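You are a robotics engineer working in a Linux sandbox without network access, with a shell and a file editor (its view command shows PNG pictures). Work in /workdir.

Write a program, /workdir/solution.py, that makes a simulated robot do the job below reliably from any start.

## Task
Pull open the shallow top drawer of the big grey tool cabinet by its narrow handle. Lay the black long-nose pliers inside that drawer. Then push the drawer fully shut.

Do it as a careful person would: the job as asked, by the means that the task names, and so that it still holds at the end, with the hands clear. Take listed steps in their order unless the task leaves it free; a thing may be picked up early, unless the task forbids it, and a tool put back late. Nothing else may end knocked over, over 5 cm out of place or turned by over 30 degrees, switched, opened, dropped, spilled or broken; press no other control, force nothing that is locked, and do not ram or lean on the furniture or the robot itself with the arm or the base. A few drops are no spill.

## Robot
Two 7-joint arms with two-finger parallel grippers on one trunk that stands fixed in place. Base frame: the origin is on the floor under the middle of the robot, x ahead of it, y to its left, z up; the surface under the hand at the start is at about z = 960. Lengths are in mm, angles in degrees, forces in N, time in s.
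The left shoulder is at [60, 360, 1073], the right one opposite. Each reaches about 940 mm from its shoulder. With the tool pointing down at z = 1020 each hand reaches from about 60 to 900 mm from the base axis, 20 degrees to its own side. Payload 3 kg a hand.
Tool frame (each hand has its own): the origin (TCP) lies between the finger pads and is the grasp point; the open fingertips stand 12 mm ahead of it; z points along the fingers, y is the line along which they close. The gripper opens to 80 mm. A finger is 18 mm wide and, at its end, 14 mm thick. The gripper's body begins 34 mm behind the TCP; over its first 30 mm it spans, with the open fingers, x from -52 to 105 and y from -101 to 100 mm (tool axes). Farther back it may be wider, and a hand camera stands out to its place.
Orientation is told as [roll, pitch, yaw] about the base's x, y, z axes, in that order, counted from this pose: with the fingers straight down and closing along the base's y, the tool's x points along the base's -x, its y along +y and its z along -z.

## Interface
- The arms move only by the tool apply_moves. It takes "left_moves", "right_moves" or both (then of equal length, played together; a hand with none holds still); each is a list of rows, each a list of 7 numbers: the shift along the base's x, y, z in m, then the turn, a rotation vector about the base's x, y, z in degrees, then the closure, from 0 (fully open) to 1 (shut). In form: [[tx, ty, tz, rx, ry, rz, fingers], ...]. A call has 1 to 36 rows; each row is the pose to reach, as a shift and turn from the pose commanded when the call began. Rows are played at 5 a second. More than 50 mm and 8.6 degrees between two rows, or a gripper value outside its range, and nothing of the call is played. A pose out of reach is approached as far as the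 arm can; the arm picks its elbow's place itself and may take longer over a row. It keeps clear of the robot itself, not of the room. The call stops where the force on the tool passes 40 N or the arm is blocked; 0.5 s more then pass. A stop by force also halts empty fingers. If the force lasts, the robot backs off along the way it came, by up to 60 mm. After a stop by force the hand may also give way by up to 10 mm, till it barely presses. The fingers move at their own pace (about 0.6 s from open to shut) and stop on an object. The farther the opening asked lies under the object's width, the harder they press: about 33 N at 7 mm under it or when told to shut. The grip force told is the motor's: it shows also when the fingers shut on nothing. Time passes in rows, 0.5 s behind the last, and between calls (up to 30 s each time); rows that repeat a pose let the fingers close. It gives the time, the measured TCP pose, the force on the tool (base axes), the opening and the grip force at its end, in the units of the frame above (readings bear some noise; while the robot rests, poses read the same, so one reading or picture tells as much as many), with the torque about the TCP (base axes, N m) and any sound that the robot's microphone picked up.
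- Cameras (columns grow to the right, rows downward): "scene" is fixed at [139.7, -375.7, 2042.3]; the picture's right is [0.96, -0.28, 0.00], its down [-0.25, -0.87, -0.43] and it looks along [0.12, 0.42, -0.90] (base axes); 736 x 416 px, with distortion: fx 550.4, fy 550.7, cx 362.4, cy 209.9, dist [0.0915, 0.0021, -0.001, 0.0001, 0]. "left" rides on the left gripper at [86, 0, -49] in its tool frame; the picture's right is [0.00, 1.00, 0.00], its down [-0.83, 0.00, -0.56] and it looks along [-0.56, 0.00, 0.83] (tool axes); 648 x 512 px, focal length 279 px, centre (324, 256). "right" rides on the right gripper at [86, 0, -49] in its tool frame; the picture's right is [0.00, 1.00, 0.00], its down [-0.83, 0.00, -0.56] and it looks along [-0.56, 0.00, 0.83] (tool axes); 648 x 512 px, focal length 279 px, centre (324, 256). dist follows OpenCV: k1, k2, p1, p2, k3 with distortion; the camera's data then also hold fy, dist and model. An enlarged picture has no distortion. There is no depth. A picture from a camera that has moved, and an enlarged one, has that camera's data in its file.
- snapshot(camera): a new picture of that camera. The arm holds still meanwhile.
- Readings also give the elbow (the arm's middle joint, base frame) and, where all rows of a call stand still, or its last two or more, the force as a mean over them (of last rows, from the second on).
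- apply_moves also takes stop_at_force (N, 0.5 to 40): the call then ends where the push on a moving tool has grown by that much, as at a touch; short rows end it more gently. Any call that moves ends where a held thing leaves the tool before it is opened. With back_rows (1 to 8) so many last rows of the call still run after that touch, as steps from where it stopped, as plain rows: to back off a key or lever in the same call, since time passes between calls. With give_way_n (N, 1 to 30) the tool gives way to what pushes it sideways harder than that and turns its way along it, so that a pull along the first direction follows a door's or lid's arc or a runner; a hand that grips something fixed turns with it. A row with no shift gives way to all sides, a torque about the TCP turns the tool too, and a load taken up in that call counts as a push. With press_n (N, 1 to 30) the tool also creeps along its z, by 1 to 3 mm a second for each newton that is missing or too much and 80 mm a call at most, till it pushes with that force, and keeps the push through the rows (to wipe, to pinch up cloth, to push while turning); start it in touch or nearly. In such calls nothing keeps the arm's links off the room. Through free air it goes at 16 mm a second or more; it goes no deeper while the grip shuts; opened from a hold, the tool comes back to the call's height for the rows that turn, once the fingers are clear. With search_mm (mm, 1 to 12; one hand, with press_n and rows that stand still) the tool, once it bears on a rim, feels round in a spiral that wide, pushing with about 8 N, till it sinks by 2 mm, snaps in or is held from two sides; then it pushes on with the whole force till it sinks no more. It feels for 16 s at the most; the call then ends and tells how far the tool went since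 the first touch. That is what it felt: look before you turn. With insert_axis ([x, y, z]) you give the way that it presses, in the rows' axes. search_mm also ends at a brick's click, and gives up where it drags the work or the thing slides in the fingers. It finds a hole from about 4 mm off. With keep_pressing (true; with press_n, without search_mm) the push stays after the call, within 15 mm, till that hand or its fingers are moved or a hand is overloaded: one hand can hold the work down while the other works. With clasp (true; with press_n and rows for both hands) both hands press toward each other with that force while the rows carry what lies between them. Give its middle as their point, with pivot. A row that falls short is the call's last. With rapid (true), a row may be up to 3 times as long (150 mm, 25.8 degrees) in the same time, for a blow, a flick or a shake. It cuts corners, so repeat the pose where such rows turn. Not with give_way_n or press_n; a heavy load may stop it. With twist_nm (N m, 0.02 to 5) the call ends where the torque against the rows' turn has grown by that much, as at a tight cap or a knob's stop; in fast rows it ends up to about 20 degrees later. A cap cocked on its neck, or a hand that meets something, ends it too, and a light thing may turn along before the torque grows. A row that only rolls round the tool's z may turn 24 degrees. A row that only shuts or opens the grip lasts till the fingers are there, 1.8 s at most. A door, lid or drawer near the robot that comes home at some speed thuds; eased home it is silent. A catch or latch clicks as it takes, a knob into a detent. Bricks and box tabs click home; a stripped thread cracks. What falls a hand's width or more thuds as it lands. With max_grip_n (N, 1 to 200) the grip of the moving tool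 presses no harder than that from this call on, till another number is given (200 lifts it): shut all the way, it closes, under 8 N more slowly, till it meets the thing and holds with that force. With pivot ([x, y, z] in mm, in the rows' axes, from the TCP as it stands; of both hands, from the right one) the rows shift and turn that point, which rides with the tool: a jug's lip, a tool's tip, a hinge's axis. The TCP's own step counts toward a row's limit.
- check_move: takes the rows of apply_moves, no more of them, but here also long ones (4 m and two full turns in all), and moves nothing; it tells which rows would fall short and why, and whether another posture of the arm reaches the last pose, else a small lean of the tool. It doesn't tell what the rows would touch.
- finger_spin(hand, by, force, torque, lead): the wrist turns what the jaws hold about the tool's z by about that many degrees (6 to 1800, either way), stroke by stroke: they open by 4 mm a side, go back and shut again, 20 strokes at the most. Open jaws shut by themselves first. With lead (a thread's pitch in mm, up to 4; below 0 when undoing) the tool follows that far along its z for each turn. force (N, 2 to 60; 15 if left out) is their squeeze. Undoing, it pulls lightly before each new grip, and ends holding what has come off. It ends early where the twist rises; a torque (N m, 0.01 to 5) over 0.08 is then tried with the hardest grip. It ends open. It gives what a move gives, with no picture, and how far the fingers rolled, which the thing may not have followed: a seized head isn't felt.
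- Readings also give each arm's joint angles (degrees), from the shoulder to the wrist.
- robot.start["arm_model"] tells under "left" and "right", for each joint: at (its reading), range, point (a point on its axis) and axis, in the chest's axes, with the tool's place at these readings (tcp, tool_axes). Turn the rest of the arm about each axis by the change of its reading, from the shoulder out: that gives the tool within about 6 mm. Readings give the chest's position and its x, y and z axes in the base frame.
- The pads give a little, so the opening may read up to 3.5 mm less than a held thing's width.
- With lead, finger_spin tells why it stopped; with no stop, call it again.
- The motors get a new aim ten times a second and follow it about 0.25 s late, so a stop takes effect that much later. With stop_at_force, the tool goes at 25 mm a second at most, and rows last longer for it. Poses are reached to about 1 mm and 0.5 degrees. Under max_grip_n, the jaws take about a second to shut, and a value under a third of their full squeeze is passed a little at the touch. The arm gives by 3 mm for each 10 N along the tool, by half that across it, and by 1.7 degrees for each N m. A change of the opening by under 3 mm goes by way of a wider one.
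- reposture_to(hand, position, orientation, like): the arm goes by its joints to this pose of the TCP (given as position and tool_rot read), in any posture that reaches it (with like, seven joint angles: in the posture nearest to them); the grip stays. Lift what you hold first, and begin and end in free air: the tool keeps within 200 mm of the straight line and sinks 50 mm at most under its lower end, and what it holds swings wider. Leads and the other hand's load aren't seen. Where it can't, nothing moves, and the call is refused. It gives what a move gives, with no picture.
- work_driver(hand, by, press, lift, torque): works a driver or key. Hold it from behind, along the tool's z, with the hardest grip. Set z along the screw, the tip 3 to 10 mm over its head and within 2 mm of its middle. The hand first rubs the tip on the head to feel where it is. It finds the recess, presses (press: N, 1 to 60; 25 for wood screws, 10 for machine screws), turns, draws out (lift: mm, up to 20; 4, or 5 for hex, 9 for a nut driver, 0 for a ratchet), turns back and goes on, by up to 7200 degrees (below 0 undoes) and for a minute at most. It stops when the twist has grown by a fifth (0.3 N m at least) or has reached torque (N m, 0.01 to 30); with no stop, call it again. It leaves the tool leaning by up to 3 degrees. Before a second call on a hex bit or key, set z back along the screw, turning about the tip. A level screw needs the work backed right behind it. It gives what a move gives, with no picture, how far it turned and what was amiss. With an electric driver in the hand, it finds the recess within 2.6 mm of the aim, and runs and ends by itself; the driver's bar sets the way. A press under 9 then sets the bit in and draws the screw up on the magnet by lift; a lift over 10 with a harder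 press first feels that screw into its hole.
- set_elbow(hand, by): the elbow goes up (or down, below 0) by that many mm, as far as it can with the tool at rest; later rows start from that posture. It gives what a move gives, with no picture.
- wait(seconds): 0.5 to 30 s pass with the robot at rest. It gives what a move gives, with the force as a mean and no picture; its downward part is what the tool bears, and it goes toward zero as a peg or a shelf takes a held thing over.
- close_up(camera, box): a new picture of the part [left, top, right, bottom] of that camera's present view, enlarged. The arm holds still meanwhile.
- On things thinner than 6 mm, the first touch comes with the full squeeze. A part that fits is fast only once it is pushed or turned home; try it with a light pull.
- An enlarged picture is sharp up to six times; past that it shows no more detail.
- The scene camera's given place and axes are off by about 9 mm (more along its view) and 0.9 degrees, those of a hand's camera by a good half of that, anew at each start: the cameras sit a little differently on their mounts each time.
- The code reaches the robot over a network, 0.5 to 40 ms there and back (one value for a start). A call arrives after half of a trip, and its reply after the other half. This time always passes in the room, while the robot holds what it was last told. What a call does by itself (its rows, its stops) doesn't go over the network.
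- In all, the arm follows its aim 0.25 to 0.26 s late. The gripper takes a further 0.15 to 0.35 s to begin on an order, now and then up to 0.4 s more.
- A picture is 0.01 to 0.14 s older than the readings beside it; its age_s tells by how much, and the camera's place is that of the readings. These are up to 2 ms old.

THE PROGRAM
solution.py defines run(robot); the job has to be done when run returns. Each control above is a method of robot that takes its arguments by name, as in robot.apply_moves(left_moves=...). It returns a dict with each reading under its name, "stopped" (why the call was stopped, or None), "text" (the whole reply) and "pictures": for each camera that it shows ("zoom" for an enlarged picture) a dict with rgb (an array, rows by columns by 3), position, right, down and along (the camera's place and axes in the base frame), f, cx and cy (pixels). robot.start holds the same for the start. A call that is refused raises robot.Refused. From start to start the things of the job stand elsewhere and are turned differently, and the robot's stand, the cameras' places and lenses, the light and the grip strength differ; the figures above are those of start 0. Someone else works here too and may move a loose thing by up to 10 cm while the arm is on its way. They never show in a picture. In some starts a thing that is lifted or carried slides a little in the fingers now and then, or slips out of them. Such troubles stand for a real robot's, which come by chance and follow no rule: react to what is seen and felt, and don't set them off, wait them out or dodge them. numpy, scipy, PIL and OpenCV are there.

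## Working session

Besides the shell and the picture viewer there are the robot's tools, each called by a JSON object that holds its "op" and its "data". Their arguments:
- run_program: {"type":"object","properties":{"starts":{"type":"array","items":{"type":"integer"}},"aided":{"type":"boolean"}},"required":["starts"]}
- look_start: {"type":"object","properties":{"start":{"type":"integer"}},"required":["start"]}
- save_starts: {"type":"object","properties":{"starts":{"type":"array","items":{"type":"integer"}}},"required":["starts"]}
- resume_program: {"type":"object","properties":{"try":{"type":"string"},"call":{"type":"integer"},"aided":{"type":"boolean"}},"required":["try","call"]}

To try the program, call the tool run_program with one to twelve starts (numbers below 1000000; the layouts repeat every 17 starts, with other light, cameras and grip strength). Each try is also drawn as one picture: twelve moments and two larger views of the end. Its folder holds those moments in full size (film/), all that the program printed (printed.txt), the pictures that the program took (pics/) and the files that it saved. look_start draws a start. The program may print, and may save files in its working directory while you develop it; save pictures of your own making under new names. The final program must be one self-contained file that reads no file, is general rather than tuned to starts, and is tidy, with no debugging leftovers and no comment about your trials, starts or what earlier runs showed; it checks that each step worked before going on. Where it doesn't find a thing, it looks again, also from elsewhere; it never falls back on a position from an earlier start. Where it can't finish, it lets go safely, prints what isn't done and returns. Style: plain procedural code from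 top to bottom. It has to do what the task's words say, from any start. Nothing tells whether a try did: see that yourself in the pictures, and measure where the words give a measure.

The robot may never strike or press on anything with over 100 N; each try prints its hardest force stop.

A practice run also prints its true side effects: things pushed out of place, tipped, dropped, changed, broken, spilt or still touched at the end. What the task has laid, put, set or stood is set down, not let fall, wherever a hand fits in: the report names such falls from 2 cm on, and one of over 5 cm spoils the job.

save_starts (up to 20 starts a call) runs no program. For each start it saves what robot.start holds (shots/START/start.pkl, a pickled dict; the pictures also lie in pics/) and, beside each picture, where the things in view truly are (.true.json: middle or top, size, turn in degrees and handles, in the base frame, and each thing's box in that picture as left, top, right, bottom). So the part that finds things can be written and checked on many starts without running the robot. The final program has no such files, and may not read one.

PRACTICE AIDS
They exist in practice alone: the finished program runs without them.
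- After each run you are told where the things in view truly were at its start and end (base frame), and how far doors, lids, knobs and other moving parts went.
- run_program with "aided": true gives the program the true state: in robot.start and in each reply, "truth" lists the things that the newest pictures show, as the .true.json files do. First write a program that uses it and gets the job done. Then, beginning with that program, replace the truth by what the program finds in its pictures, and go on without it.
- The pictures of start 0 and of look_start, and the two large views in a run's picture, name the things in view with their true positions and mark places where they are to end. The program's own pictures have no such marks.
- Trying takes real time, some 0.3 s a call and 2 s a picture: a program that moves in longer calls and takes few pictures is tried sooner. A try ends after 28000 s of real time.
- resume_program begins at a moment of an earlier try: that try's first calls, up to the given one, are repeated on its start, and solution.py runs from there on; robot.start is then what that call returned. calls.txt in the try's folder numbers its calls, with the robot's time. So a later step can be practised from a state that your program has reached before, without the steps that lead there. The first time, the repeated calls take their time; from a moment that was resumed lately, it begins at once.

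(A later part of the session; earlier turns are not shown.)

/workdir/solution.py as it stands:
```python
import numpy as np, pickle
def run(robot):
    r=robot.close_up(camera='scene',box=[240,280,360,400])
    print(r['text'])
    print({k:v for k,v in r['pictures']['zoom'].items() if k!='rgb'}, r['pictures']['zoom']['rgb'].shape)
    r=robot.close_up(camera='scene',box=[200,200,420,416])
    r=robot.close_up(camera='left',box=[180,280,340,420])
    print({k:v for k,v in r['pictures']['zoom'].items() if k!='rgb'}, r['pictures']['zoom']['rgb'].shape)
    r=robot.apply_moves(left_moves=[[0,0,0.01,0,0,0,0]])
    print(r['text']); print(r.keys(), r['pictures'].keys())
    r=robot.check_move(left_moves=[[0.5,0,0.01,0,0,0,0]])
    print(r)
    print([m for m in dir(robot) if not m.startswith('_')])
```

View /workdir/pics/a.png

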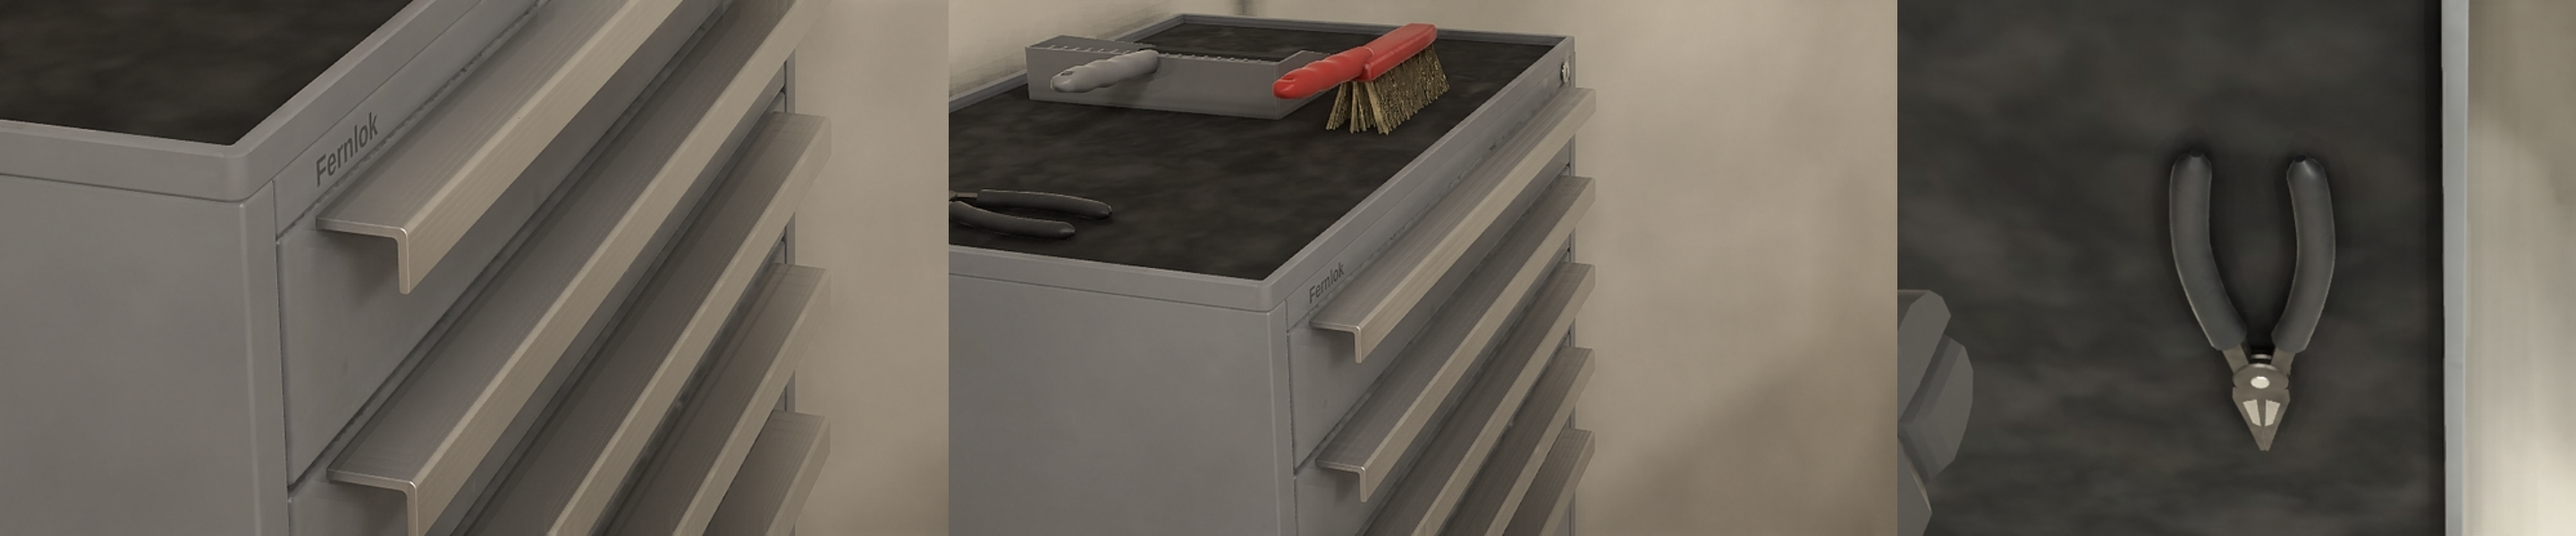

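```bash
cd /workdir; cat > lib.py <<'E'
import pickle,json,cv2,numpy as np
from scipy.spatial.transform import Rotation as Rot
def start(i): return pickle.load(open(f'shots/{i}/start.pkl','rb'))
def truth(i): return {t['name']:t for t in json.load(open(f'shots/{i}/pics/000_scene.true.json'))['things']}
def loadpic(path):
    c=json.load(open(path.replace('.png','.json')))
    c={k:(np.array(v) if isinstance(v,list) else v) for k,v in c.items()}
    c['rgb']=cv2.imread(path)[:,:,::-1].copy(); return c
def project(c,P):
    d=np.asarray(P,float)-c['position']; z=d@c['along']; x=d@c['right']/z; y=d@c['down']/z
    if 'dist' in c:
        k1,k2,p1,p2,k3=c['dist']; r=x*x+y*y; g=1+k1*r+k2*r*r+k3*r**3
        x,y=x*g+2*p1*x*y+p2*(r+2*x*x), y*g+p1*(r+2*y*y)+2*p2*x*y
    return np.stack([c['cx']+c['f']*x,c['cy']+c.get('fy',c['f'])*y],-1)
def ray(c,u,v):
    x,y=(u-c['cx'])/c['f'],(v-c['cy'])/c.get('fy',c['f'])
    if 'dist' in c:
        x,y=cv2.undistortPoints(np.array([[[x,y]]],float),np.eye(3),np.array(c['dist'],float))[0,0]
    return c['along']+x*c['right']+y*c['down']
def hit(c,u,v,axis,val):
    d=ray(c,u,v); return c['position']+d*(val-c['position'][axis])/d[axis]
def top(c,z,x0,x1,y0,y1,s):
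    X,Y=np.meshgrid(np.arange(x1,x0,-s),np.arange(y1,y0,-s),indexing='ij')
    uv=project(c,np.stack([X,Y,np.full_like(X,z,dtype=float)],-1)).astype(np.float32)
    return cv2.remap(c['rgb'],uv[...,0],uv[...,1],cv2.INTER_LINEAR)
def grid(im,x0,x1,y0,y1,s,step=100):
    im=im[:,:,::-1].copy()
    for x in range(int(np.ceil(x0/step)*step),x1,step):
        r=int((x1-x)/s); im[r,::3]=(0,255,255); cv2.putText(im,str(x),(0,r),0,.4,(0,255,255))
    for y in range(int(np.ceil(y0/step)*step),y1,step):
        r=int((y1-y)/s); im[::3,r]=(0,255,255); cv2.putText(im,str(y),(r,12),0,.4,(0,255,255))
    return im
E
python3 -c "
from lib import *
for i in range(17):
    d=start(i)
    o=[]
    for h in ('left','right'):
        c=d['pictures'][h]; R=np.diag([-1,1,-1.])
        o.append((np.round(R@(c['position']-d[h+'_position'])),np.round(R@c['along'],2),c['f'],c['rgb'].shape[:2],'dist' in c))
    print(i,*o[0],*o[1])
a=[]
for i,z in ((0,740),(4,740)):
    c=start(i)['pictures']['scene']
    a.append(grid(top(c,z,-400,700,-600,600,1.5),-400,700,-600,600,1.5))
cv2.imwrite('pics/a.png',np.hstack(a))
c=loadpic('runs/002_start12/pics/001_zoom.png')
k=416/536
for n,(u,v) in dict(root=(318,219),corner=(408,228),lipb=(405,293),root2=(328,468),corner2=(415,483)).items():
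    print(n,hit(c,u*k,v*k,1,190).round(1))
for n,(u,v) in dict(rimtop=(240,152),rimb=(243,202),dtop=(278,241),dbot=(288,487)).items():
    print(n,hit(c,u*k,v*k,1,215).round(1))
"
```

```text
0 [ 85.   0. -48.] [-0.56 -0.    0.83] 278.9 (512, 648) False [ 86.  -1. -48.] [-0.56 -0.    0.83] 278.9 (512, 648) False
1 [ 86.  -1. -48.] [-0.56 -0.    0.83] 278.9 (512, 648) False [ 87.  -1. -49.] [-0.56 -0.    0.83] 278.9 (512, 648) False
2 [ 85.   1. -48.] [-0.56 -0.    0.83] 278.9 (512, 648) False [ 85.   0. -49.] [-0.56  0.    0.83] 278.9 (512, 648) False
3 [ 86.   0. -48.] [-0.56 -0.    0.83] 278.9 (512, 648) False [ 86.   1. -49.] [-0.56 -0.    0.83] 278.9 (512, 648) False
4 [ 86.  -0. -48.] [-0.56 -0.    0.83] 278.9 (512, 648) False [ 87.   0. -49.] [-0.56 -0.    0.83] 278.9 (512, 648) False
5 [ 86.   0. -48.] [-0.56 -0.    0.83] 278.9 (512, 648) False [ 85.  -0. -49.] [-0.56 -0.    0.83] 278.9 (512, 648) False
6 [ 86.  -0. -48.] [-0.56  0.    0.83] 278.9 (512, 648) False [ 87.  -0. -49.] [-0.56  0.    0.83] 278.9 (512, 648) False
7 [ 85.   0. -48.] [-0.56  0.    0.83] 278.9 (512, 648) False [ 85.  -1. -49.] [-0.56  0.    0.83] 278.9 (512, 648) False
8 [ 87.   0. -48.] [-0.56 -0.    0.83] 278.9 (512, 648) False [ 86.   1. -49.] [-0.56 -0.    0.83] 278.9 (512, 648) False
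9 [ 86.   0. -48.] [-0.56  0.    0.83] 278.9 (512, 648) False [ 86.   1. -48.] [-0.56  0.    0.83] 278.9 (512, 648) False
10 [ 86.  -0. -48.] [-0.56 -0.    0.83] 278.9 (512, 648) False [ 89.  -0. -47.] [-0.56 -0.    0.83] 278.9 (512, 648) False
11 [ 86.   1. -48.] [-0.56  0.    0.83] 278.9 (512, 648) False [ 85.  -0. -49.] [-0.56 -0.    0.83] 278.9 (512, 648) False
12 [ 86.   0. -48.] [-0.56 -0.    0.83] 278.9 (512, 648) False [ 86.   1. -49.] [-0.56  0.    0.83] 278.9 (512, 648) False
13 [ 86.  -0. -48.] [-0.56  0.    0.83] 278.9 (512, 648) False [ 86.  -1. -48.] [-0.56  0.    0.83] 278.9 (512, 648) False
14 [ 86.   1. -48.] [-0.56  0.    0.83] 278.9 (512, 648) False [ 85.   0. -49.] [-0.56  0.    0.83] 278.9 (512, 648) False
15 [ 87.   0. -48.] [-0.56 -0.    0.83] 278.9 (512, 648) False [ 86.   1. -49.] [-0.56 -0.    0.83] 278.9 (512, 648) False
16 [ 86.  -0. -48.] [-0.56  0.    0.83] 278.9 (512, 648) False [ 86.  -1. -49.] [-0.56  0.    0.83] 278.9 (512, 648) FalseTraceback (most recent call last):
  File "<string>", line 13, in <module>
    a.append(grid(top(c,z,-400,700,-600,600,1.5),-400,700,-600,600,1.5))
             ~~~~^^^^^^^^^^^^^^^^^^^^^^^^^^^^^^^^^^^^^^^^^^^^^^^^^^^^^^
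  File "/workdir/lib.py", line 31, in grid
    r=int((y1-y)/s); im[::3,r]=(0,255,255); cv2.putText(im,str(y),(r,12),0,.4,(0,255,255))
                     ~~^^^^^^^
IndexError: index 800 is out of bounds for axis 1 with size 800
```

View /workdir/pics/a.png

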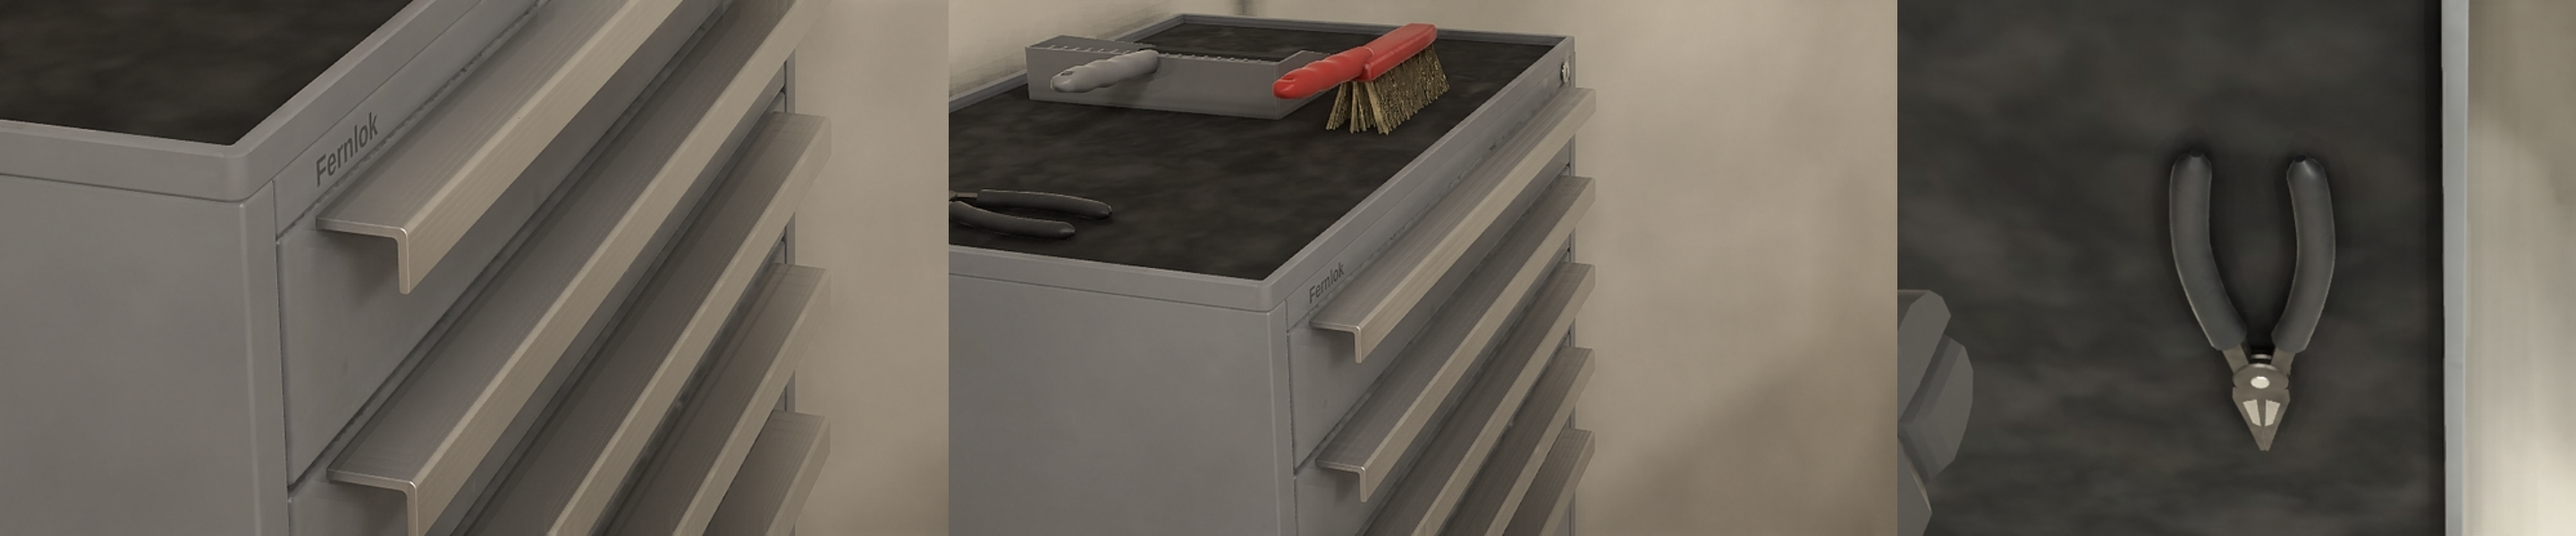

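```bash
cd /workdir; sed -i 's/im\[r,::3\]=/im[min(r,len(im)-1),::3]=/; s/im\[::3,r\]=/im[::3,min(r,im.shape[1]-1)]=/' lib.py; rm pics/a.png; python3 -c "
from lib import *
a=[]
for i,z in ((0,740),(4,740)):
    c=start(i)['pictures']['scene']
    a.append(grid(top(c,z,-400,700,-600,600,2),-400,700,-600,600,2))
cv2.imwrite('pics/a.png',np.hstack(a))
c=loadpic('runs/002_start12/pics/001_zoom.png')
k=416/536
for n,(u,v) in dict(root=(318,219),corner=(408,228),lipb=(405,293),root2=(328,468),corner2=(415,483)).items():
    print(n,hit(c,u*k,v*k,1,190).round(1))
for n,(u,v) in dict(rimtop=(240,152),rimb=(243,202),dtop=(278,241),dbot=(288,487)).items():
    print(n,hit(c,u*k,v*k,1,215).round(1))
"
```

```text
root [541.  190.  956.1]
corner [509.8 190.  956.8]
lipb [511.6 190.  934.4]
root2 [540.8 190.  868.9]
corner2 [510.1 190.  868.3]
rimtop [554.2 215.  987.4]
rimb [553.9 215.  970.9]
dtop [542.5 215.  959.3]
dbot [542.6 215.  875.6]
```

View /workdir/pics/a.png

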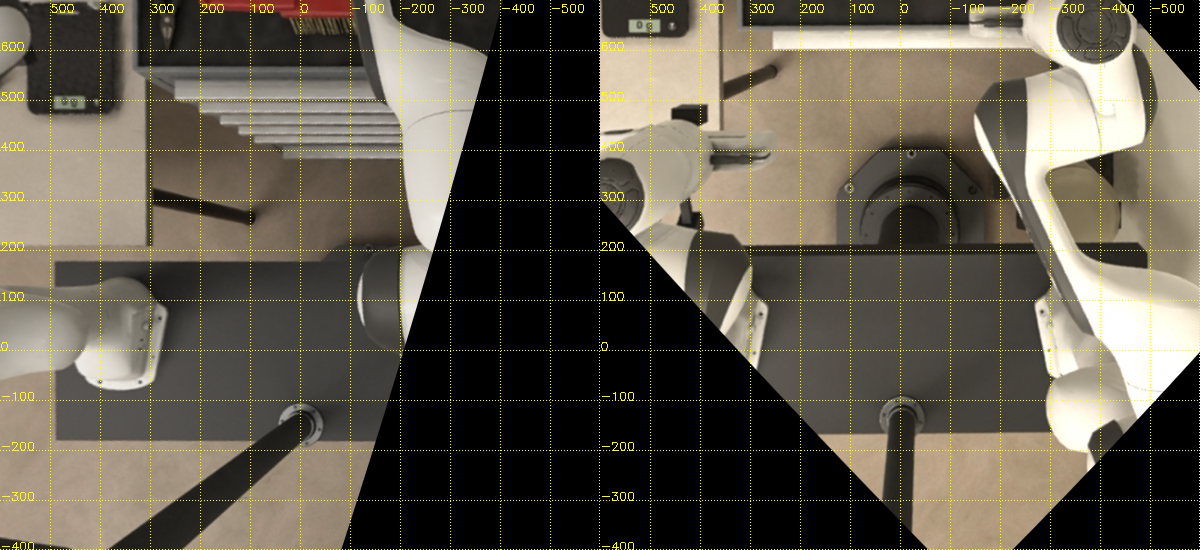

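```bash
cd /workdir; cat > kin.py <<'E'
from lib import *
class Arm:
    def __init__(s,st,h):
        m=st['arm_model'][h]; s.q0=np.radians(m['at']); s.rng=np.radians(m['range'])
        s.ch=np.array(st['chest position']); s.p=np.array(m['point'])+s.ch; s.a=np.array(m['axis']); s.a/=np.linalg.norm(s.a,axis=1)[:,None]
        s.tcp=np.array(m['tcp'])+s.ch; s.R=np.array(m['tool_axes']).T
    def fk(s,q):
        R=np.eye(3); t=np.zeros(3); P=[];A=[]
        for i in range(7):
            p=R@s.p[i]+t; a=R@s.a[i]; P.append(p);A.append(a)
            d=q[i]-s.q0[i]; K=np.array([[0,-a[2],a[1]],[a[2],0,-a[0]],[-a[1],a[0],0]])
            Q=np.eye(3)+np.sin(d)*K+(1-np.cos(d))*K@K
            R=Q@R; t=Q@(t-p)+p
        return R@s.tcp+t,R@s.R,np.array(P),np.array(A)
    def ik(s,p,R,q,it=80,centre=0.0):
        q=q.copy(); mid=s.rng.mean(1); half=(s.rng[:,1]-s.rng[:,0])/2
        for k in range(it):
            t,Q,P,A=s.fk(q)
            e=np.r_[(p-t)/300,cv2.Rodrigues(R@Q.T)[0].ravel()]
            J=np.r_[np.cross(A,t-P).T/300,A.T]
            Ji=J.T@np.linalg.inv(J@J.T+1e-3*np.eye(6))
            d=Ji@e
            if centre and k<it-10: d+=(np.eye(7)-np.linalg.pinv(J)@J)@(-centre*((q-mid)/half)**5)
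            elif np.abs(e).max()<5e-4: break
            d*=min(1,.3/np.abs(d).max())
            q=np.clip(q+d,s.rng[:,0],s.rng[:,1])
        return q,np.abs(e).max()<3e-3
    def margin(s,q): return np.degrees(np.minimum(q-s.rng[:,0],s.rng[:,1]-q))
def front(side,yaw=0,pitch=0):
    z=np.array([1,0,0.]);x=np.array([0,side,0.]);R=np.c_[x,np.cross(z,x),z]
    return Rot.from_euler('yz',[pitch,yaw],degrees=True).as_matrix()@R
E
cat > t1.py <<'E'
from kin import *
np.set_printoptions(suppress=True,precision=0,linewidth=150)
a=Arm(start(0),'left'); rng=np.random.default_rng(0)
for side in (1,-1):
  for yaw in (0,-20):
    for y in (-100,-190):
      R=front(side,yaw)
      sols=[]
      for k in range(25):
        q,ok=a.ik(np.array([590,y,912.]),R,rng.uniform(a.rng[:,0],a.rng[:,1])*.7+.3*a.q0 if k else a.q0,centre=.5)
        if not ok or a.fk(q)[2][3][2]<1100: continue
        if any(np.abs(q-s).max()<.3 for s in sols): continue
        sols.append(q)
      for q in sols:
        if abs(q[0]-a.q0[0])>2.2 or abs(q[2])>2: continue
        q1=q; m=a.margin(q).min()
        for x in np.arange(590,170,-20):
            q1,ok=a.ik(np.array([x,y,912.]),R,q1,it=14,centre=.3); m=min(m,a.margin(q1).min() if ok else -1)
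        print(side,yaw,y,np.degrees(q),a.fk(q)[2][3],'->',np.degrees(q1),a.fk(q1)[2][3],a.fk(q1)[2][5],round(m))
E
python3 t1.py
```

```text
1 0 -100 [  68.   39.  -17.  110. -117.   64.   67.] [ 181.  128. 1268.] -> [ 88.  27.  12. 131. -84.  99.  69.] [  50.  144. 1318.] [-17. -68. 994.] 41
1 0 -100 [-73. -69. 113. 107. -89.  28.  76.] [  45.   44. 1155.] -> [-14. -59. 114. 136. -44.  53.  51.] [-201.  217. 1208.] [-17. -44. 980.] 30
1 0 -100 [  92.   50.  -46.  108. -105.   48.   73.] [ 109.   79. 1232.] -> [ 94.  27.   6. 132. -82.  96.  69.] [  35.  146. 1319.] [-17. -68. 994.] 41
1 0 -190 [  76.   50.  -24.   92. -104.   58.   59.] [ 164.   86. 1217.] -> [ 94.  36.   5. 115. -84.  97.  61.] [  35.  110. 1281.] [ -17. -147.  989.] 49
1 -20 -100 [  62.   35.  -16.  116. -146.   60.   82.] [ 194.  153. 1287.] -> [  84.   20.   15.  144. -103.   91.   73.] [  59.  174. 1341.] [  4.  -5. 996.] 18
1 -20 -190 [  73.   45.  -24.  100. -134.   51.   77.] [ 174.  105. 1242.] -> [  91.   28.    6.  129. -104.   87.   67.] [  48.  138. 1312.] [  7. -87. 993.] 30
-1 0 -100 [  88.   47.  -40.  108. -108.   51. -108.] [ 124.   88. 1243.] -> [  95.   27.    5.  132.  -82.   96. -111.] [  34.  147. 1319.] [-17. -68. 994.] 41
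-1 0 -100 [ -73.  -69.  113.  107.  -90.   28. -104.] [  45.   44. 1155.] -> [ -17.  -54.  117.  135.  -49.   57. -126.] [-184.  208. 1229.] [-17. -48. 983.] 30
-1 0 -190 [  85.   55.  -37.   92.  -97.   51. -120.] [ 134.   69. 1202.] -> [  97.   36.    2.  115.  -83.   95. -119.] [  28.  111. 1282.] [ -17. -147.  989.] 44
-1 -20 -100 [  96.   51.  -52.  113. -137.   44.  -79.] [  97.   76. 1231.] -> [ 100.   20.   -2.  144. -101.   86. -106.] [  29.  178. 1342.] [  4.  -7. 997.] 27
-1 -20 -100 [ -74.  -68.  114.  110. -134.   33.  -65.] [  46.   46. 1161.] -> [ -11.  -53.  111.  144.  -76.   43. -107.] [-193.  234. 1237.] [  4.  -5. 996.] 30
-1 -20 -190 [  92.   57.  -49.   97. -125.   38.  -91.] [ 110.   63. 1199.] -> [ 103.   28.   -6.  128. -101.   82. -112.] [  20.  141. 1312.] [  7. -88. 993.] 39
-1 -20 -190 [ -77.  -73.  114.   94. -118.   24.  -80.] [  65.   39. 1134.] -> [ -22.  -59.  114.  129.  -71.   42. -115.] [-181.  184. 1207.] [  8. -84. 992.] 26
```

```bash
cd /workdir; cat > head.py <<'E'
import numpy as np, cv2
from scipy.spatial.transform import Rotation as Rot
DOWN=np.diag([-1.,1,-1])
S={}
def show(tag,h):
    r=S['r']; print(tag,'t',r['time'],r['stopped'],r[h+'_position'],r[h+'_tool_rot'],'F',r[h+'_wrist_force'],'T',r[h+'_torque'],'gap',r[h+'_finger_gap'],r[h+'_finger_force'],'q',r[h+'_joint angles'],[ (k,v) for k,v in r.items() if 'sound' in k or 'heard' in k or 'short' in k])
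def pose(h):
    r=S['r']; return np.array(r[h+'_position']),Rot.from_euler('xyz',r[h+'_tool_rot'],degrees=True).as_matrix()@DOWN
def move(robot,h,p=None,R=None,g=None,step=40,tag='',hold=0,**kw):
    p0,R0=pose(h)
    d=np.zeros(3) if p is None else np.array(p)-p0
    w=np.zeros(3) if R is None else Rot.from_matrix(R@R0.T).as_rotvec(degrees=True)
    if g is not None: S[h]=g
    n=int(max(1,np.ceil(np.linalg.norm(d)/step),np.ceil(np.linalg.norm(w)/7)))
    rows=[[*(d*k/n/1000),*(w*k/n),S.get(h,0)] for k in range(1,n+1)]
    rows+=[rows[-1]]*hold
    S['r']=robot.apply_moves(**{h+'_moves':[list(map(float,r)) for r in rows]},**kw); show(tag,h); return S['r']
FRONT=np.array([[0,0,1],[1,0,0],[0,1,0.]])
def T(name): return [t for t in S['r']['truth'] if t['name']==name][0]
E
cat head.py > solution.py; cat >> solution.py <<'E'
def run(robot):
    S['r']=robot.start
    hx,hy,hz=T('top tool cabinet drawer')['handles'][0]
    move(robot,'right',[400,-360,1350],tag='park')
    move(robot,'left',[400,50,1350],tag='survey')
    robot.snapshot(camera='left');robot.snapshot(camera='right')
    y=min(-190,hy+230)
    move(robot,'left',[hx-90,y+60,1120],FRONT,1,tag='turn')
    move(robot,'left',[hx-70,y,hz],FRONT,1,tag='pre')
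    robot.snapshot(camera='left')
    r=move(robot,'left',[hx,y,hz],FRONT,1,tag='touch',stop_at_force=4,step=10)
    print(r['text'])
    move(robot,'left',[hx-30,y,hz],FRONT,1,tag='back')
    move(robot,'left',g=0.2,tag='open')
    move(robot,'left',[hx+2,y,hz],FRONT,tag='in',stop_at_force=8,step=10)
    robot.snapshot(camera='left')
    move(robot,'left',g=1,tag='grip',hold=2)
    robot.snapshot(camera='left')
    for d in (3,6,10,15,20,30,60,120,180,250):
        r=move(robot,'left',[hx+2-d,y,hz],FRONT,tag=f'pull{d}',step=15)
        print(T('top tool cabinet drawer')['now'])
    move(robot,'left',g=0.2,tag='open')
    p,_=pose('left')
    move(robot,'left',p+[-35,0,0],tag='back')
    move(robot,'left',p+[-35,0,180],tag='up')
    move(robot,'left',[hx-100,0,1150],DOWN,0,tag='down')
    robot.snapshot(camera='left');robot.snapshot(camera='scene')
    print(T('top tool cabinet drawer')['now'])
E
```

```text
(no output)
```

{"op": "run_program", "data": {"starts": [0], "aided": true}}

```text
start 0: the program ran to its end; ended at 35 s after 30 calls; force stops 2, the hardest at 46 N; side effects: none; picture: runs/003_start0/film.png
truly, at the start (base frame, mm): top tool cabinet drawer middle [601.0, -130.0, 872.0], slid to 0.0 (shut 0.0, open 375.0); long-nose pliers middle [592.0, 161.0, 966.0], turned -180.0 degrees; pliers handle middle [601.0, 139.0, 966.0], turned to -0.0 degrees (shut 0.0, open 30.0); hand brush middle [560.0, -68.0, 999.0], turned -90.0 degrees; dustpan middle [760.0, -118.0, 992.0], turned -90.0 degrees; second tool cabinet drawer middle [601.0, -130.0, 779.0], slid to 0.0 (shut 0.0, open 375.0); pinion gear middle [806.0, 387.0, 912.0], turned 83.0 degrees
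truly, at the end (base frame, mm): top tool cabinet drawer middle [352.0, -130.0, 872.0], slid to 248.8 (shut 0.0, open 375.0); long-nose pliers middle [592.0, 161.0, 966.0], turned -180.0 degrees; top tool cabinet drawer inside top [442.0, -130.0, 852.0], turned -90.0 degrees; cross screwdriver middle [392.0, -130.0, 867.0], turned 0.0 degrees; hex key set middle [392.0, -300.0, 866.0], turned 0.0 degrees; nut driver middle [392.0, 40.0, 867.0], turned 0.0 degrees; hand brush middle [560.0, -68.0, 999.0], turned -90.0 degrees
truly, parts that move: top tool cabinet drawer slides from 0 (shut) to 375 (open) mm: 0 at the start, 0 to 248.8 on the way, 248.8 at the end; pliers handle turns from 0 (shut) to 30 (open) degrees: -0 at the start, -0 to -0 on the way, -0 at the end; second tool cabinet drawer slides from 0 (shut) to 375 (open) mm: 0 at the start, 0 to 0 on the way, 0 at the end; third tool cabinet drawer slides from 0 (shut) to 375 (open) mm: 0 at the start, 0 to 0 on the way, 0 at the end; fourth tool cabinet drawer slides from 0 (shut) to 375 (open) mm: 0 at the start, 0 to 0 on the way, 0 at the end
-0.1, -90.0] F [10.8, -14.3, 20.9] T [0.24, -0.06, 0.02] gap 23.9 33.1 q [38.6, 45.3, 36.9, 111.3, -123.4, 98.4, 52.4] []
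0.8
pull10 t 21.1 None [432.8, -192.1, 916.1] [90.2, 0.0, -90.1] F [17.8, -22.9, 25.5] T [0.29, -0.22, 0.11] gap 23.9 33.4 q [38.8, 45.0, 37.2, 111.8, -122.8, 98.8, 52.6] []
6.9
pull15 t 22.0 stopped in row 1 (left hand): the force on the tool passed its limit at 46 N (the readings are from after the stop); the commanded pose is now the measured one [434.9, -192.2, 915.9] [90.2, 0.0, -90.1] F [6.7, -3.8, -1.2] T [0.11, 0.23, -0.16] gap 23.9 32.9 q [39.1, 44.9, 36.7, 111.6, -122.8, 98.3, 52.6] []
4.9
pull20 t 22.9 None [417.8, -192.1, 916.2] [90.3, 0.0, -90.1] F [4.3, -7.7, 4.4] T [0.15, 0.19, -0.22] gap 23.9 33.0 q [40.1, 44.6, 37.4, 112.7, -121.5, 99.9, 53.2] []
21.7
pull30 t 23.6 None [411.5, -191.9, 916.1] [90.3, 0.0, -90.2] F [5.4, -10.4, 12.5] T [0.16, 0.05, -0.12] gap 23.9 33.1 q [40.5, 44.5, 37.6, 113.1, -121.1, 100.5, 53.4] []
28.3
pull60 t 24.7 None [379.9, -192.4, 916.0] [90.3, -0.1, -90.1] F [7.4, -15.3, 24.4] T [0.53, -0.19, -0.07] gap 23.9 33.1 q [42.5, 44.1, 38.9, 114.6, -118.5, 103.2, 54.4] []
59.7
pull120 t 26.7 stopped in row 5 (left hand): the force on the tool passed its limit at 40 N (the readings are from after the stop); the commanded pose is now the measured one [320.4, -192.1, 916.0] [90.3, -0.1, -90.0] F [-0.1, -1.1, -0.4] T [0.05, -0.03, 0.12] gap 23.9 33.0 q [46.3, 44.5, 41.9, 116.4, -114.0, 108.9, 55.9] []
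119.2
pull180 t 28.2 None [262.1, -192.0, 915.9] [90.4, -0.1, -89.9] F [3.4, -4.3, 8.4] T [0.07, -0.3, 0.22] gap 23.9 33.1 q [50.4, 46.0, 44.8, 116.6, -109.9, 114.6, 57.2] []
177.6
pull250 t 29.7 None [190.8, -191.9, 916.0] [90.5, -0.1, -89.9] F [4.2, -14.5, 15.9] T [0.25, -0.09, 0.13] gap 23.9 33.0 q [56.4, 48.6, 47.7, 114.8, -105.0, 121.1, 58.8] []
248.8
open t 31.7 None [190.7, -191.9, 915.9] [90.5, 0.0, -89.9] F [0.2, -0.1, 0.7] T [-0.01, 0.01, 0.01] gap 64.0 0.0 q [56.6, 48.5, 47.5, 114.8, -104.9, 121.0, 58.8] []
back t 32.4 None [153.8, -187.4, 907.5] [89.7, 0.1, -90.3] F [0.2, 0.3, -0.4] T [0.02, -0.05, 0.02] gap 64.0 0.0 q [60.0, 50.2, 48.4, 113.9, -102.2, 123.2, 60.5] []
up t 33.3 None [154.9, -188.1, 967.1] [89.6, 0.2, -90.3] F [0.7, 0.6, -0.4] T [0.01, 0.01, 0.01] gap 64.0 0.1 q [56.3, 43.0, 52.8, 116.7, -100.3, 122.4, 55.8] []
down t 34.5 None [154.5, -188.1, 967.3] [89.6, 0.2, -90.3] F [-0.7, 0.2, 0.0] T [0.03, 0.03, -0.02] gap 80.2 0.0 q [56.4, 43.0, 52.8, 116.7, -100.3, 122.5, 55.9] []
248.8
```

```bash
cd /workdir; grep -v "^left_\|^right_\|^chest" runs/003_start0/printed.txt | head -18 | cut -c1-330; ls runs/003_start0/pics/*.png
```

```text
park t 2.2 None [400.6, -359.5, 1349.6] [0.1, -0.2, 0.0] F [1.4, 0.1, -1.6] T [-0.02, 0.04, 0.02] gap 80.0 0.0 q [1.9, -32.7, -1.1, 108.7, -0.6, 103.8, 0.8] []
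survey t 4.1 None [398.2, 51.3, 1348.4] [0.1, -0.1, 0.0] F [0.0, 0.2, -0.2] T [0.01, 0.02, -0.01] gap 79.9 0.1 q [16.2, -14.1, 21.4, 91.6, 5.0, 101.6, 38.0] []
turn t 8.2 None [348.2, -130.8, 1122.0] [89.8, 0.2, -89.9] F [-0.3, 0.6, -0.5] T [0.03, -0.03, -0.04] gap 0.3 23.1 q [24.3, 4.9, 56.0, 130.3, -99.4, 85.5, 42.9] []
pre t 10.0 None [369.5, -189.1, 912.8] [90.2, -0.1, -89.8] F [0.1, -0.2, 0.9] T [0.0, 0.0, -0.03] gap 0.3 24.0 q [41.1, 45.4, 41.6, 115.4, -119.0, 105.7, 54.4] []
touch t 13.0 stopped in row 7 (left hand): the force on the tool changed by as much as was asked; the commanded pose now lies on the row's line, as far along as the tool got [423.6, -190.6, 911.6] [90.0, 0.0, -89.9] F [0.3, 1.2, 0.5] T [0.06, -0.01, -0.01] gap 0.3 23.7 q [38.8, 45.6, 38.2, 112.4, -122.5, 100.0, 53.0] []
time: 13.0
left joints allow a turn about the tool's z of: [260.0, -90.0]
stopped in row 7 (left hand): the force on the tool changed by as much as was asked; the commanded pose now lies on the row's line, as far along as the tool got
back t 13.8 None [407.8, -189.4, 911.4] [89.9, 0.0, -90.4] F [0.0, 0.2, -0.4] T [-0.03, 0.0, 0.0] gap 0.3 23.2 q [39.6, 45.0, 38.7, 113.9, -121.6, 101.0, 53.7] []
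open t 15.1 None [407.8, -189.4, 911.3] [90.0, 0.0, -90.4] F [0.1, -0.1, -1.0] T [-0.02, -0.01, 0.0] gap 63.9 0.0 q [39.6, 45.0, 38.7, 113.8, -121.6, 101.0, 53.7] []
in t 16.9 None [439.7, -192.2, 911.7] [90.0, 0.0, -89.8] F [-0.3, -0.6, 0.7] T [0.04, -0.03, -0.01] gap 63.9 0.0 q [38.6, 45.8, 36.9, 110.9, -123.3, 98.3, 52.5] []
grip t 19.0 None [439.6, -192.2, 915.7] [90.3, -0.1, -89.8] F [-1.6, 2.6, 9.9] T [0.03, 0.05, -0.09] gap 23.9 32.4 q [38.5, 45.4, 37.0, 111.0, -123.2, 98.4, 52.3] []
pull3 t 19.7 None [439.6, -192.2, 915.7] [90.3, -0.1, -89.9] F [3.7, -5.6, 15.4] T [0.19, -0.08, 0.33] gap 23.9 33.0 q [38.5, 45.4, 36.9, 111.1, -123.4, 98.4, 52.4] []
0.0
pull6 t 20.4 None [438.9, -192.2, 915.9] [90.4, -0.1, -90.0] F [10.8, -14.3, 20.9] T [0.24, -0.06, 0.02] gap 23.9 33.1 q [38.6, 45.3, 36.9, 111.3, -123.4, 98.4, 52.4] []
0.8
pull10 t 21.1 None [432.8, -192.1, 916.1] [90.2, 0.0, -90.1] F [17.8, -22.9, 25.5] T [0.29, -0.22, 0.11] gap 23.9 33.4 q [38.8, 45.0, 37.2, 111.8, -122.8, 98.8, 52.6] []
6.9
runs/003_start0/pics/000_left.png
runs/003_start0/pics/000_right.png
runs/003_start0/pics/000_scene.png
runs/003_start0/pics/003_left.png
runs/003_start0/pics/004_right.png
runs/003_start0/pics/008_left.png
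runs/003_start0/pics/014_left.png
runs/003_start0/pics/017_left.png
runs/003_start0/pics/034_left.png
runs/003_start0/pics/035_scene.png
```

View /workdir/runs/003_start0/film.png

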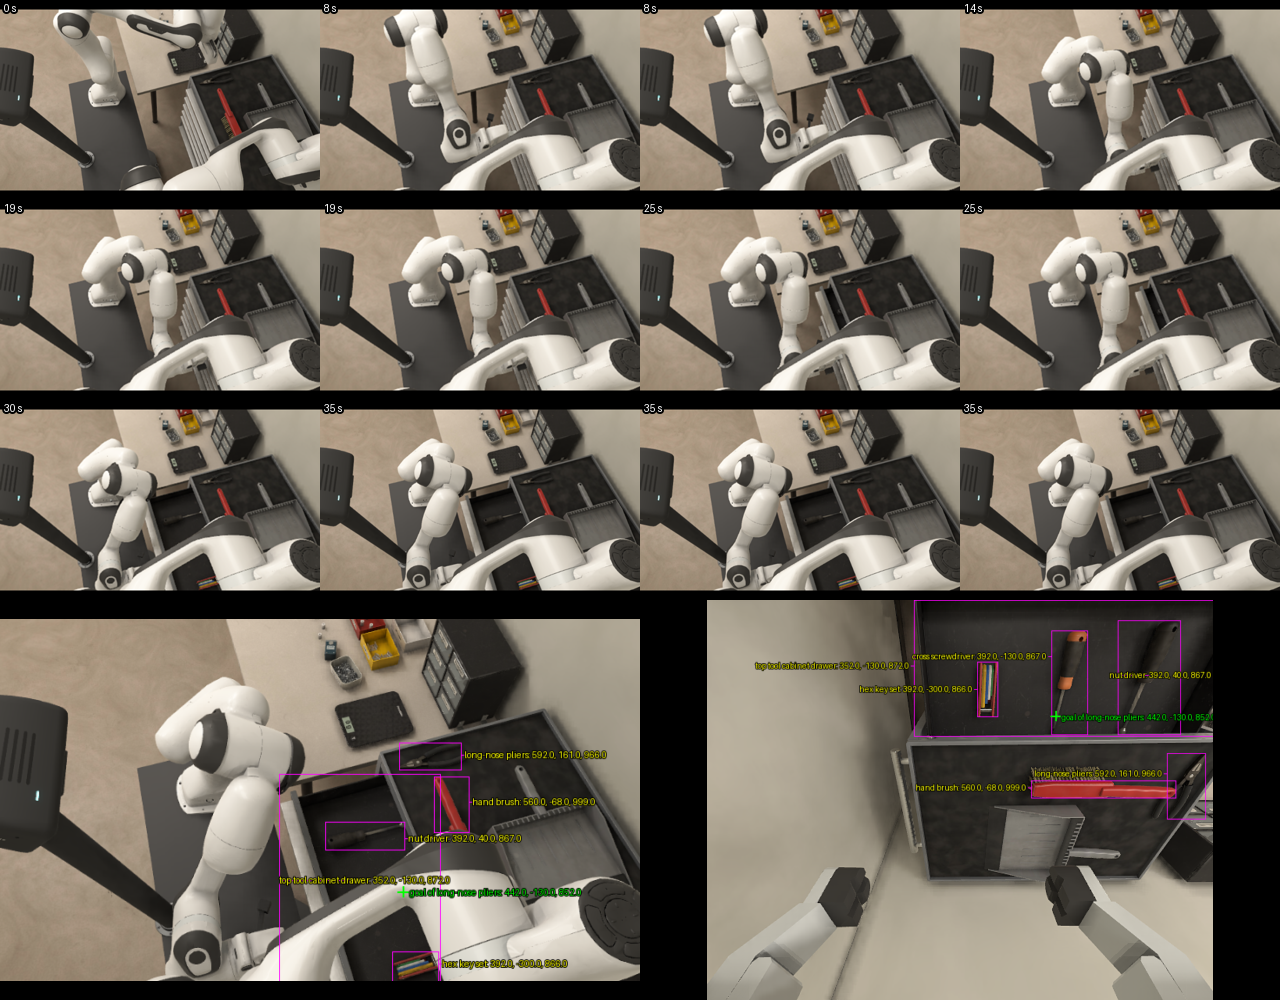

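```bash
cd /workdir; python3 -c "
import cv2,numpy as np
ims=[cv2.imread(f'runs/003_start0/pics/{n}.png') for n in ('003_left','008_left','017_left')]
cv2.imwrite('pics/a.png',cv2.resize(np.hstack(ims),None,fx=.8,fy=.8,interpolation=cv2.INTER_AREA))"; tail -8 runs/003_start0/calls.txt
cat head.py > solution.py; cat >> solution.py <<'E'
def run(robot):
    S['r']=robot.start; S['left']=0.2
    def txt(r): print([l for l in r['text'].split('\n') if not l.startswith(('left_','right_','chest'))])
    txt(robot.check_move(left_moves=[[0,0,.03*k,0,0,0,0.2] for k in range(1,8)]))
    p,_=pose('left')
    txt(move(robot,'left',p+[0,0,180],tag='up'))
    print(S['r']['left_elbow'],S['r']['right_elbow'])
E
```

```text
23 28.2 s apply_moves
24 29.7 s apply_moves
25 31.7 s apply_moves
26 32.4 s apply_moves
27 33.3 s apply_moves
28 34.5 s apply_moves
29 34.5 s snapshot
30 34.6 s snapshot
```

View /workdir/pics/a.png

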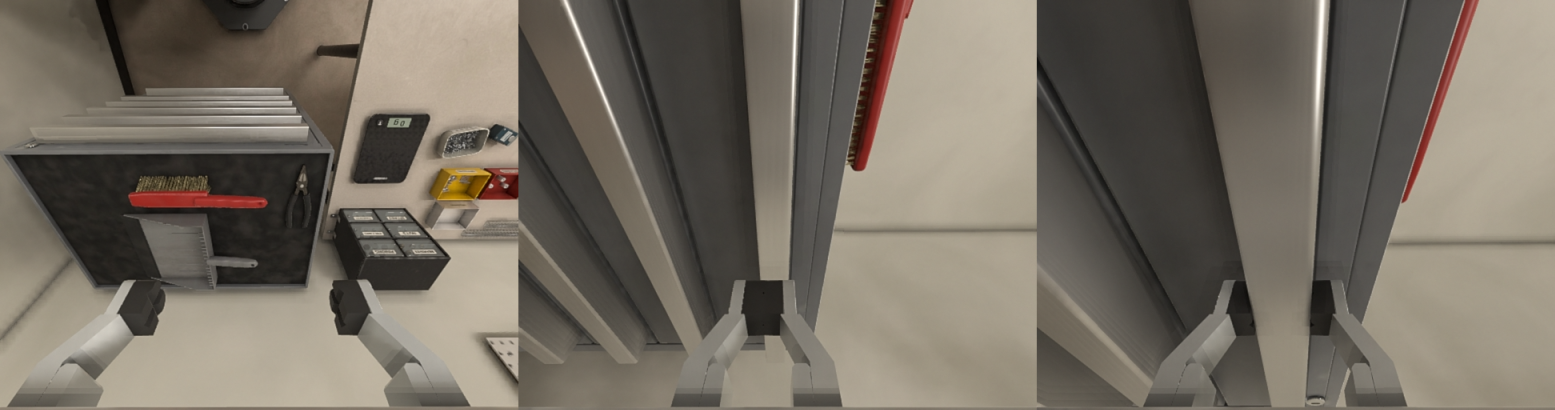

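{"op": "resume_program", "data": {"try": "003_start0", "call": 26, "aided": true}}

```text
start 0: the program ran to its end; ended at 33 s after 2 calls; force stops 2, the hardest at 46 N; side effects: none; picture: runs/004_start0/film.png
truly, at the start (base frame, mm): top tool cabinet drawer middle [601.0, -130.0, 872.0], slid to 0.0 (shut 0.0, open 375.0); long-nose pliers middle [592.0, 161.0, 966.0], turned -180.0 degrees; pliers handle middle [601.0, 139.0, 966.0], turned to -0.0 degrees (shut 0.0, open 30.0); hand brush middle [560.0, -68.0, 999.0], turned -90.0 degrees; dustpan middle [760.0, -118.0, 992.0], turned -90.0 degrees; second tool cabinet drawer middle [601.0, -130.0, 779.0], slid to 0.0 (shut 0.0, open 375.0); pinion gear middle [806.0, 387.0, 912.0], turned 83.0 degrees
truly, at the end (base frame, mm): top tool cabinet drawer middle [354.0, -130.0, 872.0], slid to 247.5 (shut 0.0, open 375.0); long-nose pliers middle [592.0, 161.0, 966.0], turned -180.0 degrees; top tool cabinet drawer inside top [443.0, -130.0, 852.0], turned -90.0 degrees; cross screwdriver middle [393.0, -130.0, 867.0], turned 0.0 degrees; hex key set middle [393.0, -300.0, 866.0], turned 0.0 degrees; nut driver middle [393.0, 40.0, 867.0], turned 0.0 degrees; hand brush middle [560.0, -68.0, 999.0], turned -90.0 degrees
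truly, parts that move: top tool cabinet drawer slides from 0 (shut) to 375 (open) mm: 0 at the start, 0 to 247.5 on the way, 247.5 at the end; pliers handle turns from 0 (shut) to 30 (open) degrees: -0 at the start, -0 to -0 on the way, -0 at the end; second tool cabinet drawer slides from 0 (shut) to 375 (open) mm: 0 at the start, 0 to 0 on the way, 0 at the end; third tool cabinet drawer slides from 0 (shut) to 375 (open) mm: 0 at the start, 0 to 0 on the way, 0 at the end; fourth tool cabinet drawer slides from 0 (shut) to 375 (open) mm: 0 at the start, 0 to 0 on the way, 0 at the end
['left hand would fall short: row 3, 4, 5, 6, 7 (row 3: the arm would meet the other arm; short by 29.0 mm and 0.0 degrees; no clear posture reaches the last pose from here; it does with the tool turned by [0.0, -21.0, -21.0] degrees about the base axes)']
up t 33.3 None [154.4, -186.5, 969.2] [89.7, 0.1, -90.2] F [-0.6, 0.4, 0.3] T [0.01, 0.03, 0.01] gap 64.0 0.0 q [56.2, 42.6, 53.0, 117.0, -100.0, 122.5, 56.0] []
['time: 33.3', 'left hand out of reach, approached as far as the arm can: row 2 (row 2: the arm would meet the other arm; short by 11.0 mm and 0.0 degrees)', "left joints allow a turn about the tool's z of: [0.0, -60.0]", 'stops so far: 2, the hardest at 46 N']
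[141.8, 114.1, 1271.2] [-39.6, -364.4, 1385.2]
```

```bash
cd /workdir
cat head.py > solution.py; cat >> solution.py <<'E'
def rel(robot,h,d,step=15,tag='',**kw):
    d=np.array(d,float); n=int(np.ceil(np.linalg.norm(d)/step))
    S['r']=robot.apply_moves(**{h+'_moves':[[*map(float,d*k/n/1000),0,0,0,S[h]] for k in range(1,n+1)]},**kw); show(tag,h)
def E(*a): return Rot.from_euler('xyz',a,degrees=True).as_matrix()
def run(robot):
    S['r']=robot.start
    hx,hy,hz=T('top tool cabinet drawer')['handles'][0]; hz=916
    pl=T('long-nose pliers')
    move(robot,'right',[400,-360,1350],tag='park')
    move(robot,'left',[400,50,1350],tag='survey')
    robot.snapshot(camera='left');robot.snapshot(camera='right')
    y=min(-120,hy+255); yaw=0 if y==-120 else -22
    F=E(0,0,yaw)@FRONT
    move(robot,'left',[hx-90,y+30,1120],F,.2,tag='turn')
    move(robot,'left',[hx-60,y,hz],F,tag='pre')
    robot.snapshot(camera='left')
    move(robot,'left',[hx+2,y,hz],F,tag='in',stop_at_force=8,step=10)
    move(robot,'left',g=1,tag='grip',hold=2)
    rel(robot,'left',[-20,0,0],step=4,tag='pull',give_way_n=6)
    rel(robot,'left',[-(min(290,hx-180)-20),0,0],tag='pull',give_way_n=6)
    op=T('top tool cabinet drawer')['now']; print(op)
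    move(robot,'left',g=0.2,tag='open')
    p,_=pose('left')
    move(robot,'left',p+[-30,0,0],tag='back')
    move(robot,'left',p+[-10,60,190],tag='up')
    move(robot,'left',[hx-op+190,max(hy+85,-300),1150],DOWN,0,tag='down')
    robot.snapshot(camera='left')
    move(robot,'left',[hx-op+190,max(hy+150,-300),1080],E(0,20,0)@DOWN,0,tag='down')
    robot.snapshot(camera='left')
    if hy>-300:
        c=np.array(pl['centre'])
        move(robot,'left',[min(c[0],780),c[1],1130],E(0,15,0)@DOWN,0,tag='pl')
        robot.snapshot(camera='left')
        robot.close_up(camera='left',box=[200,60,450,330])
    print(T('top tool cabinet drawer')['now'])
E
```

```text
(no output)
```

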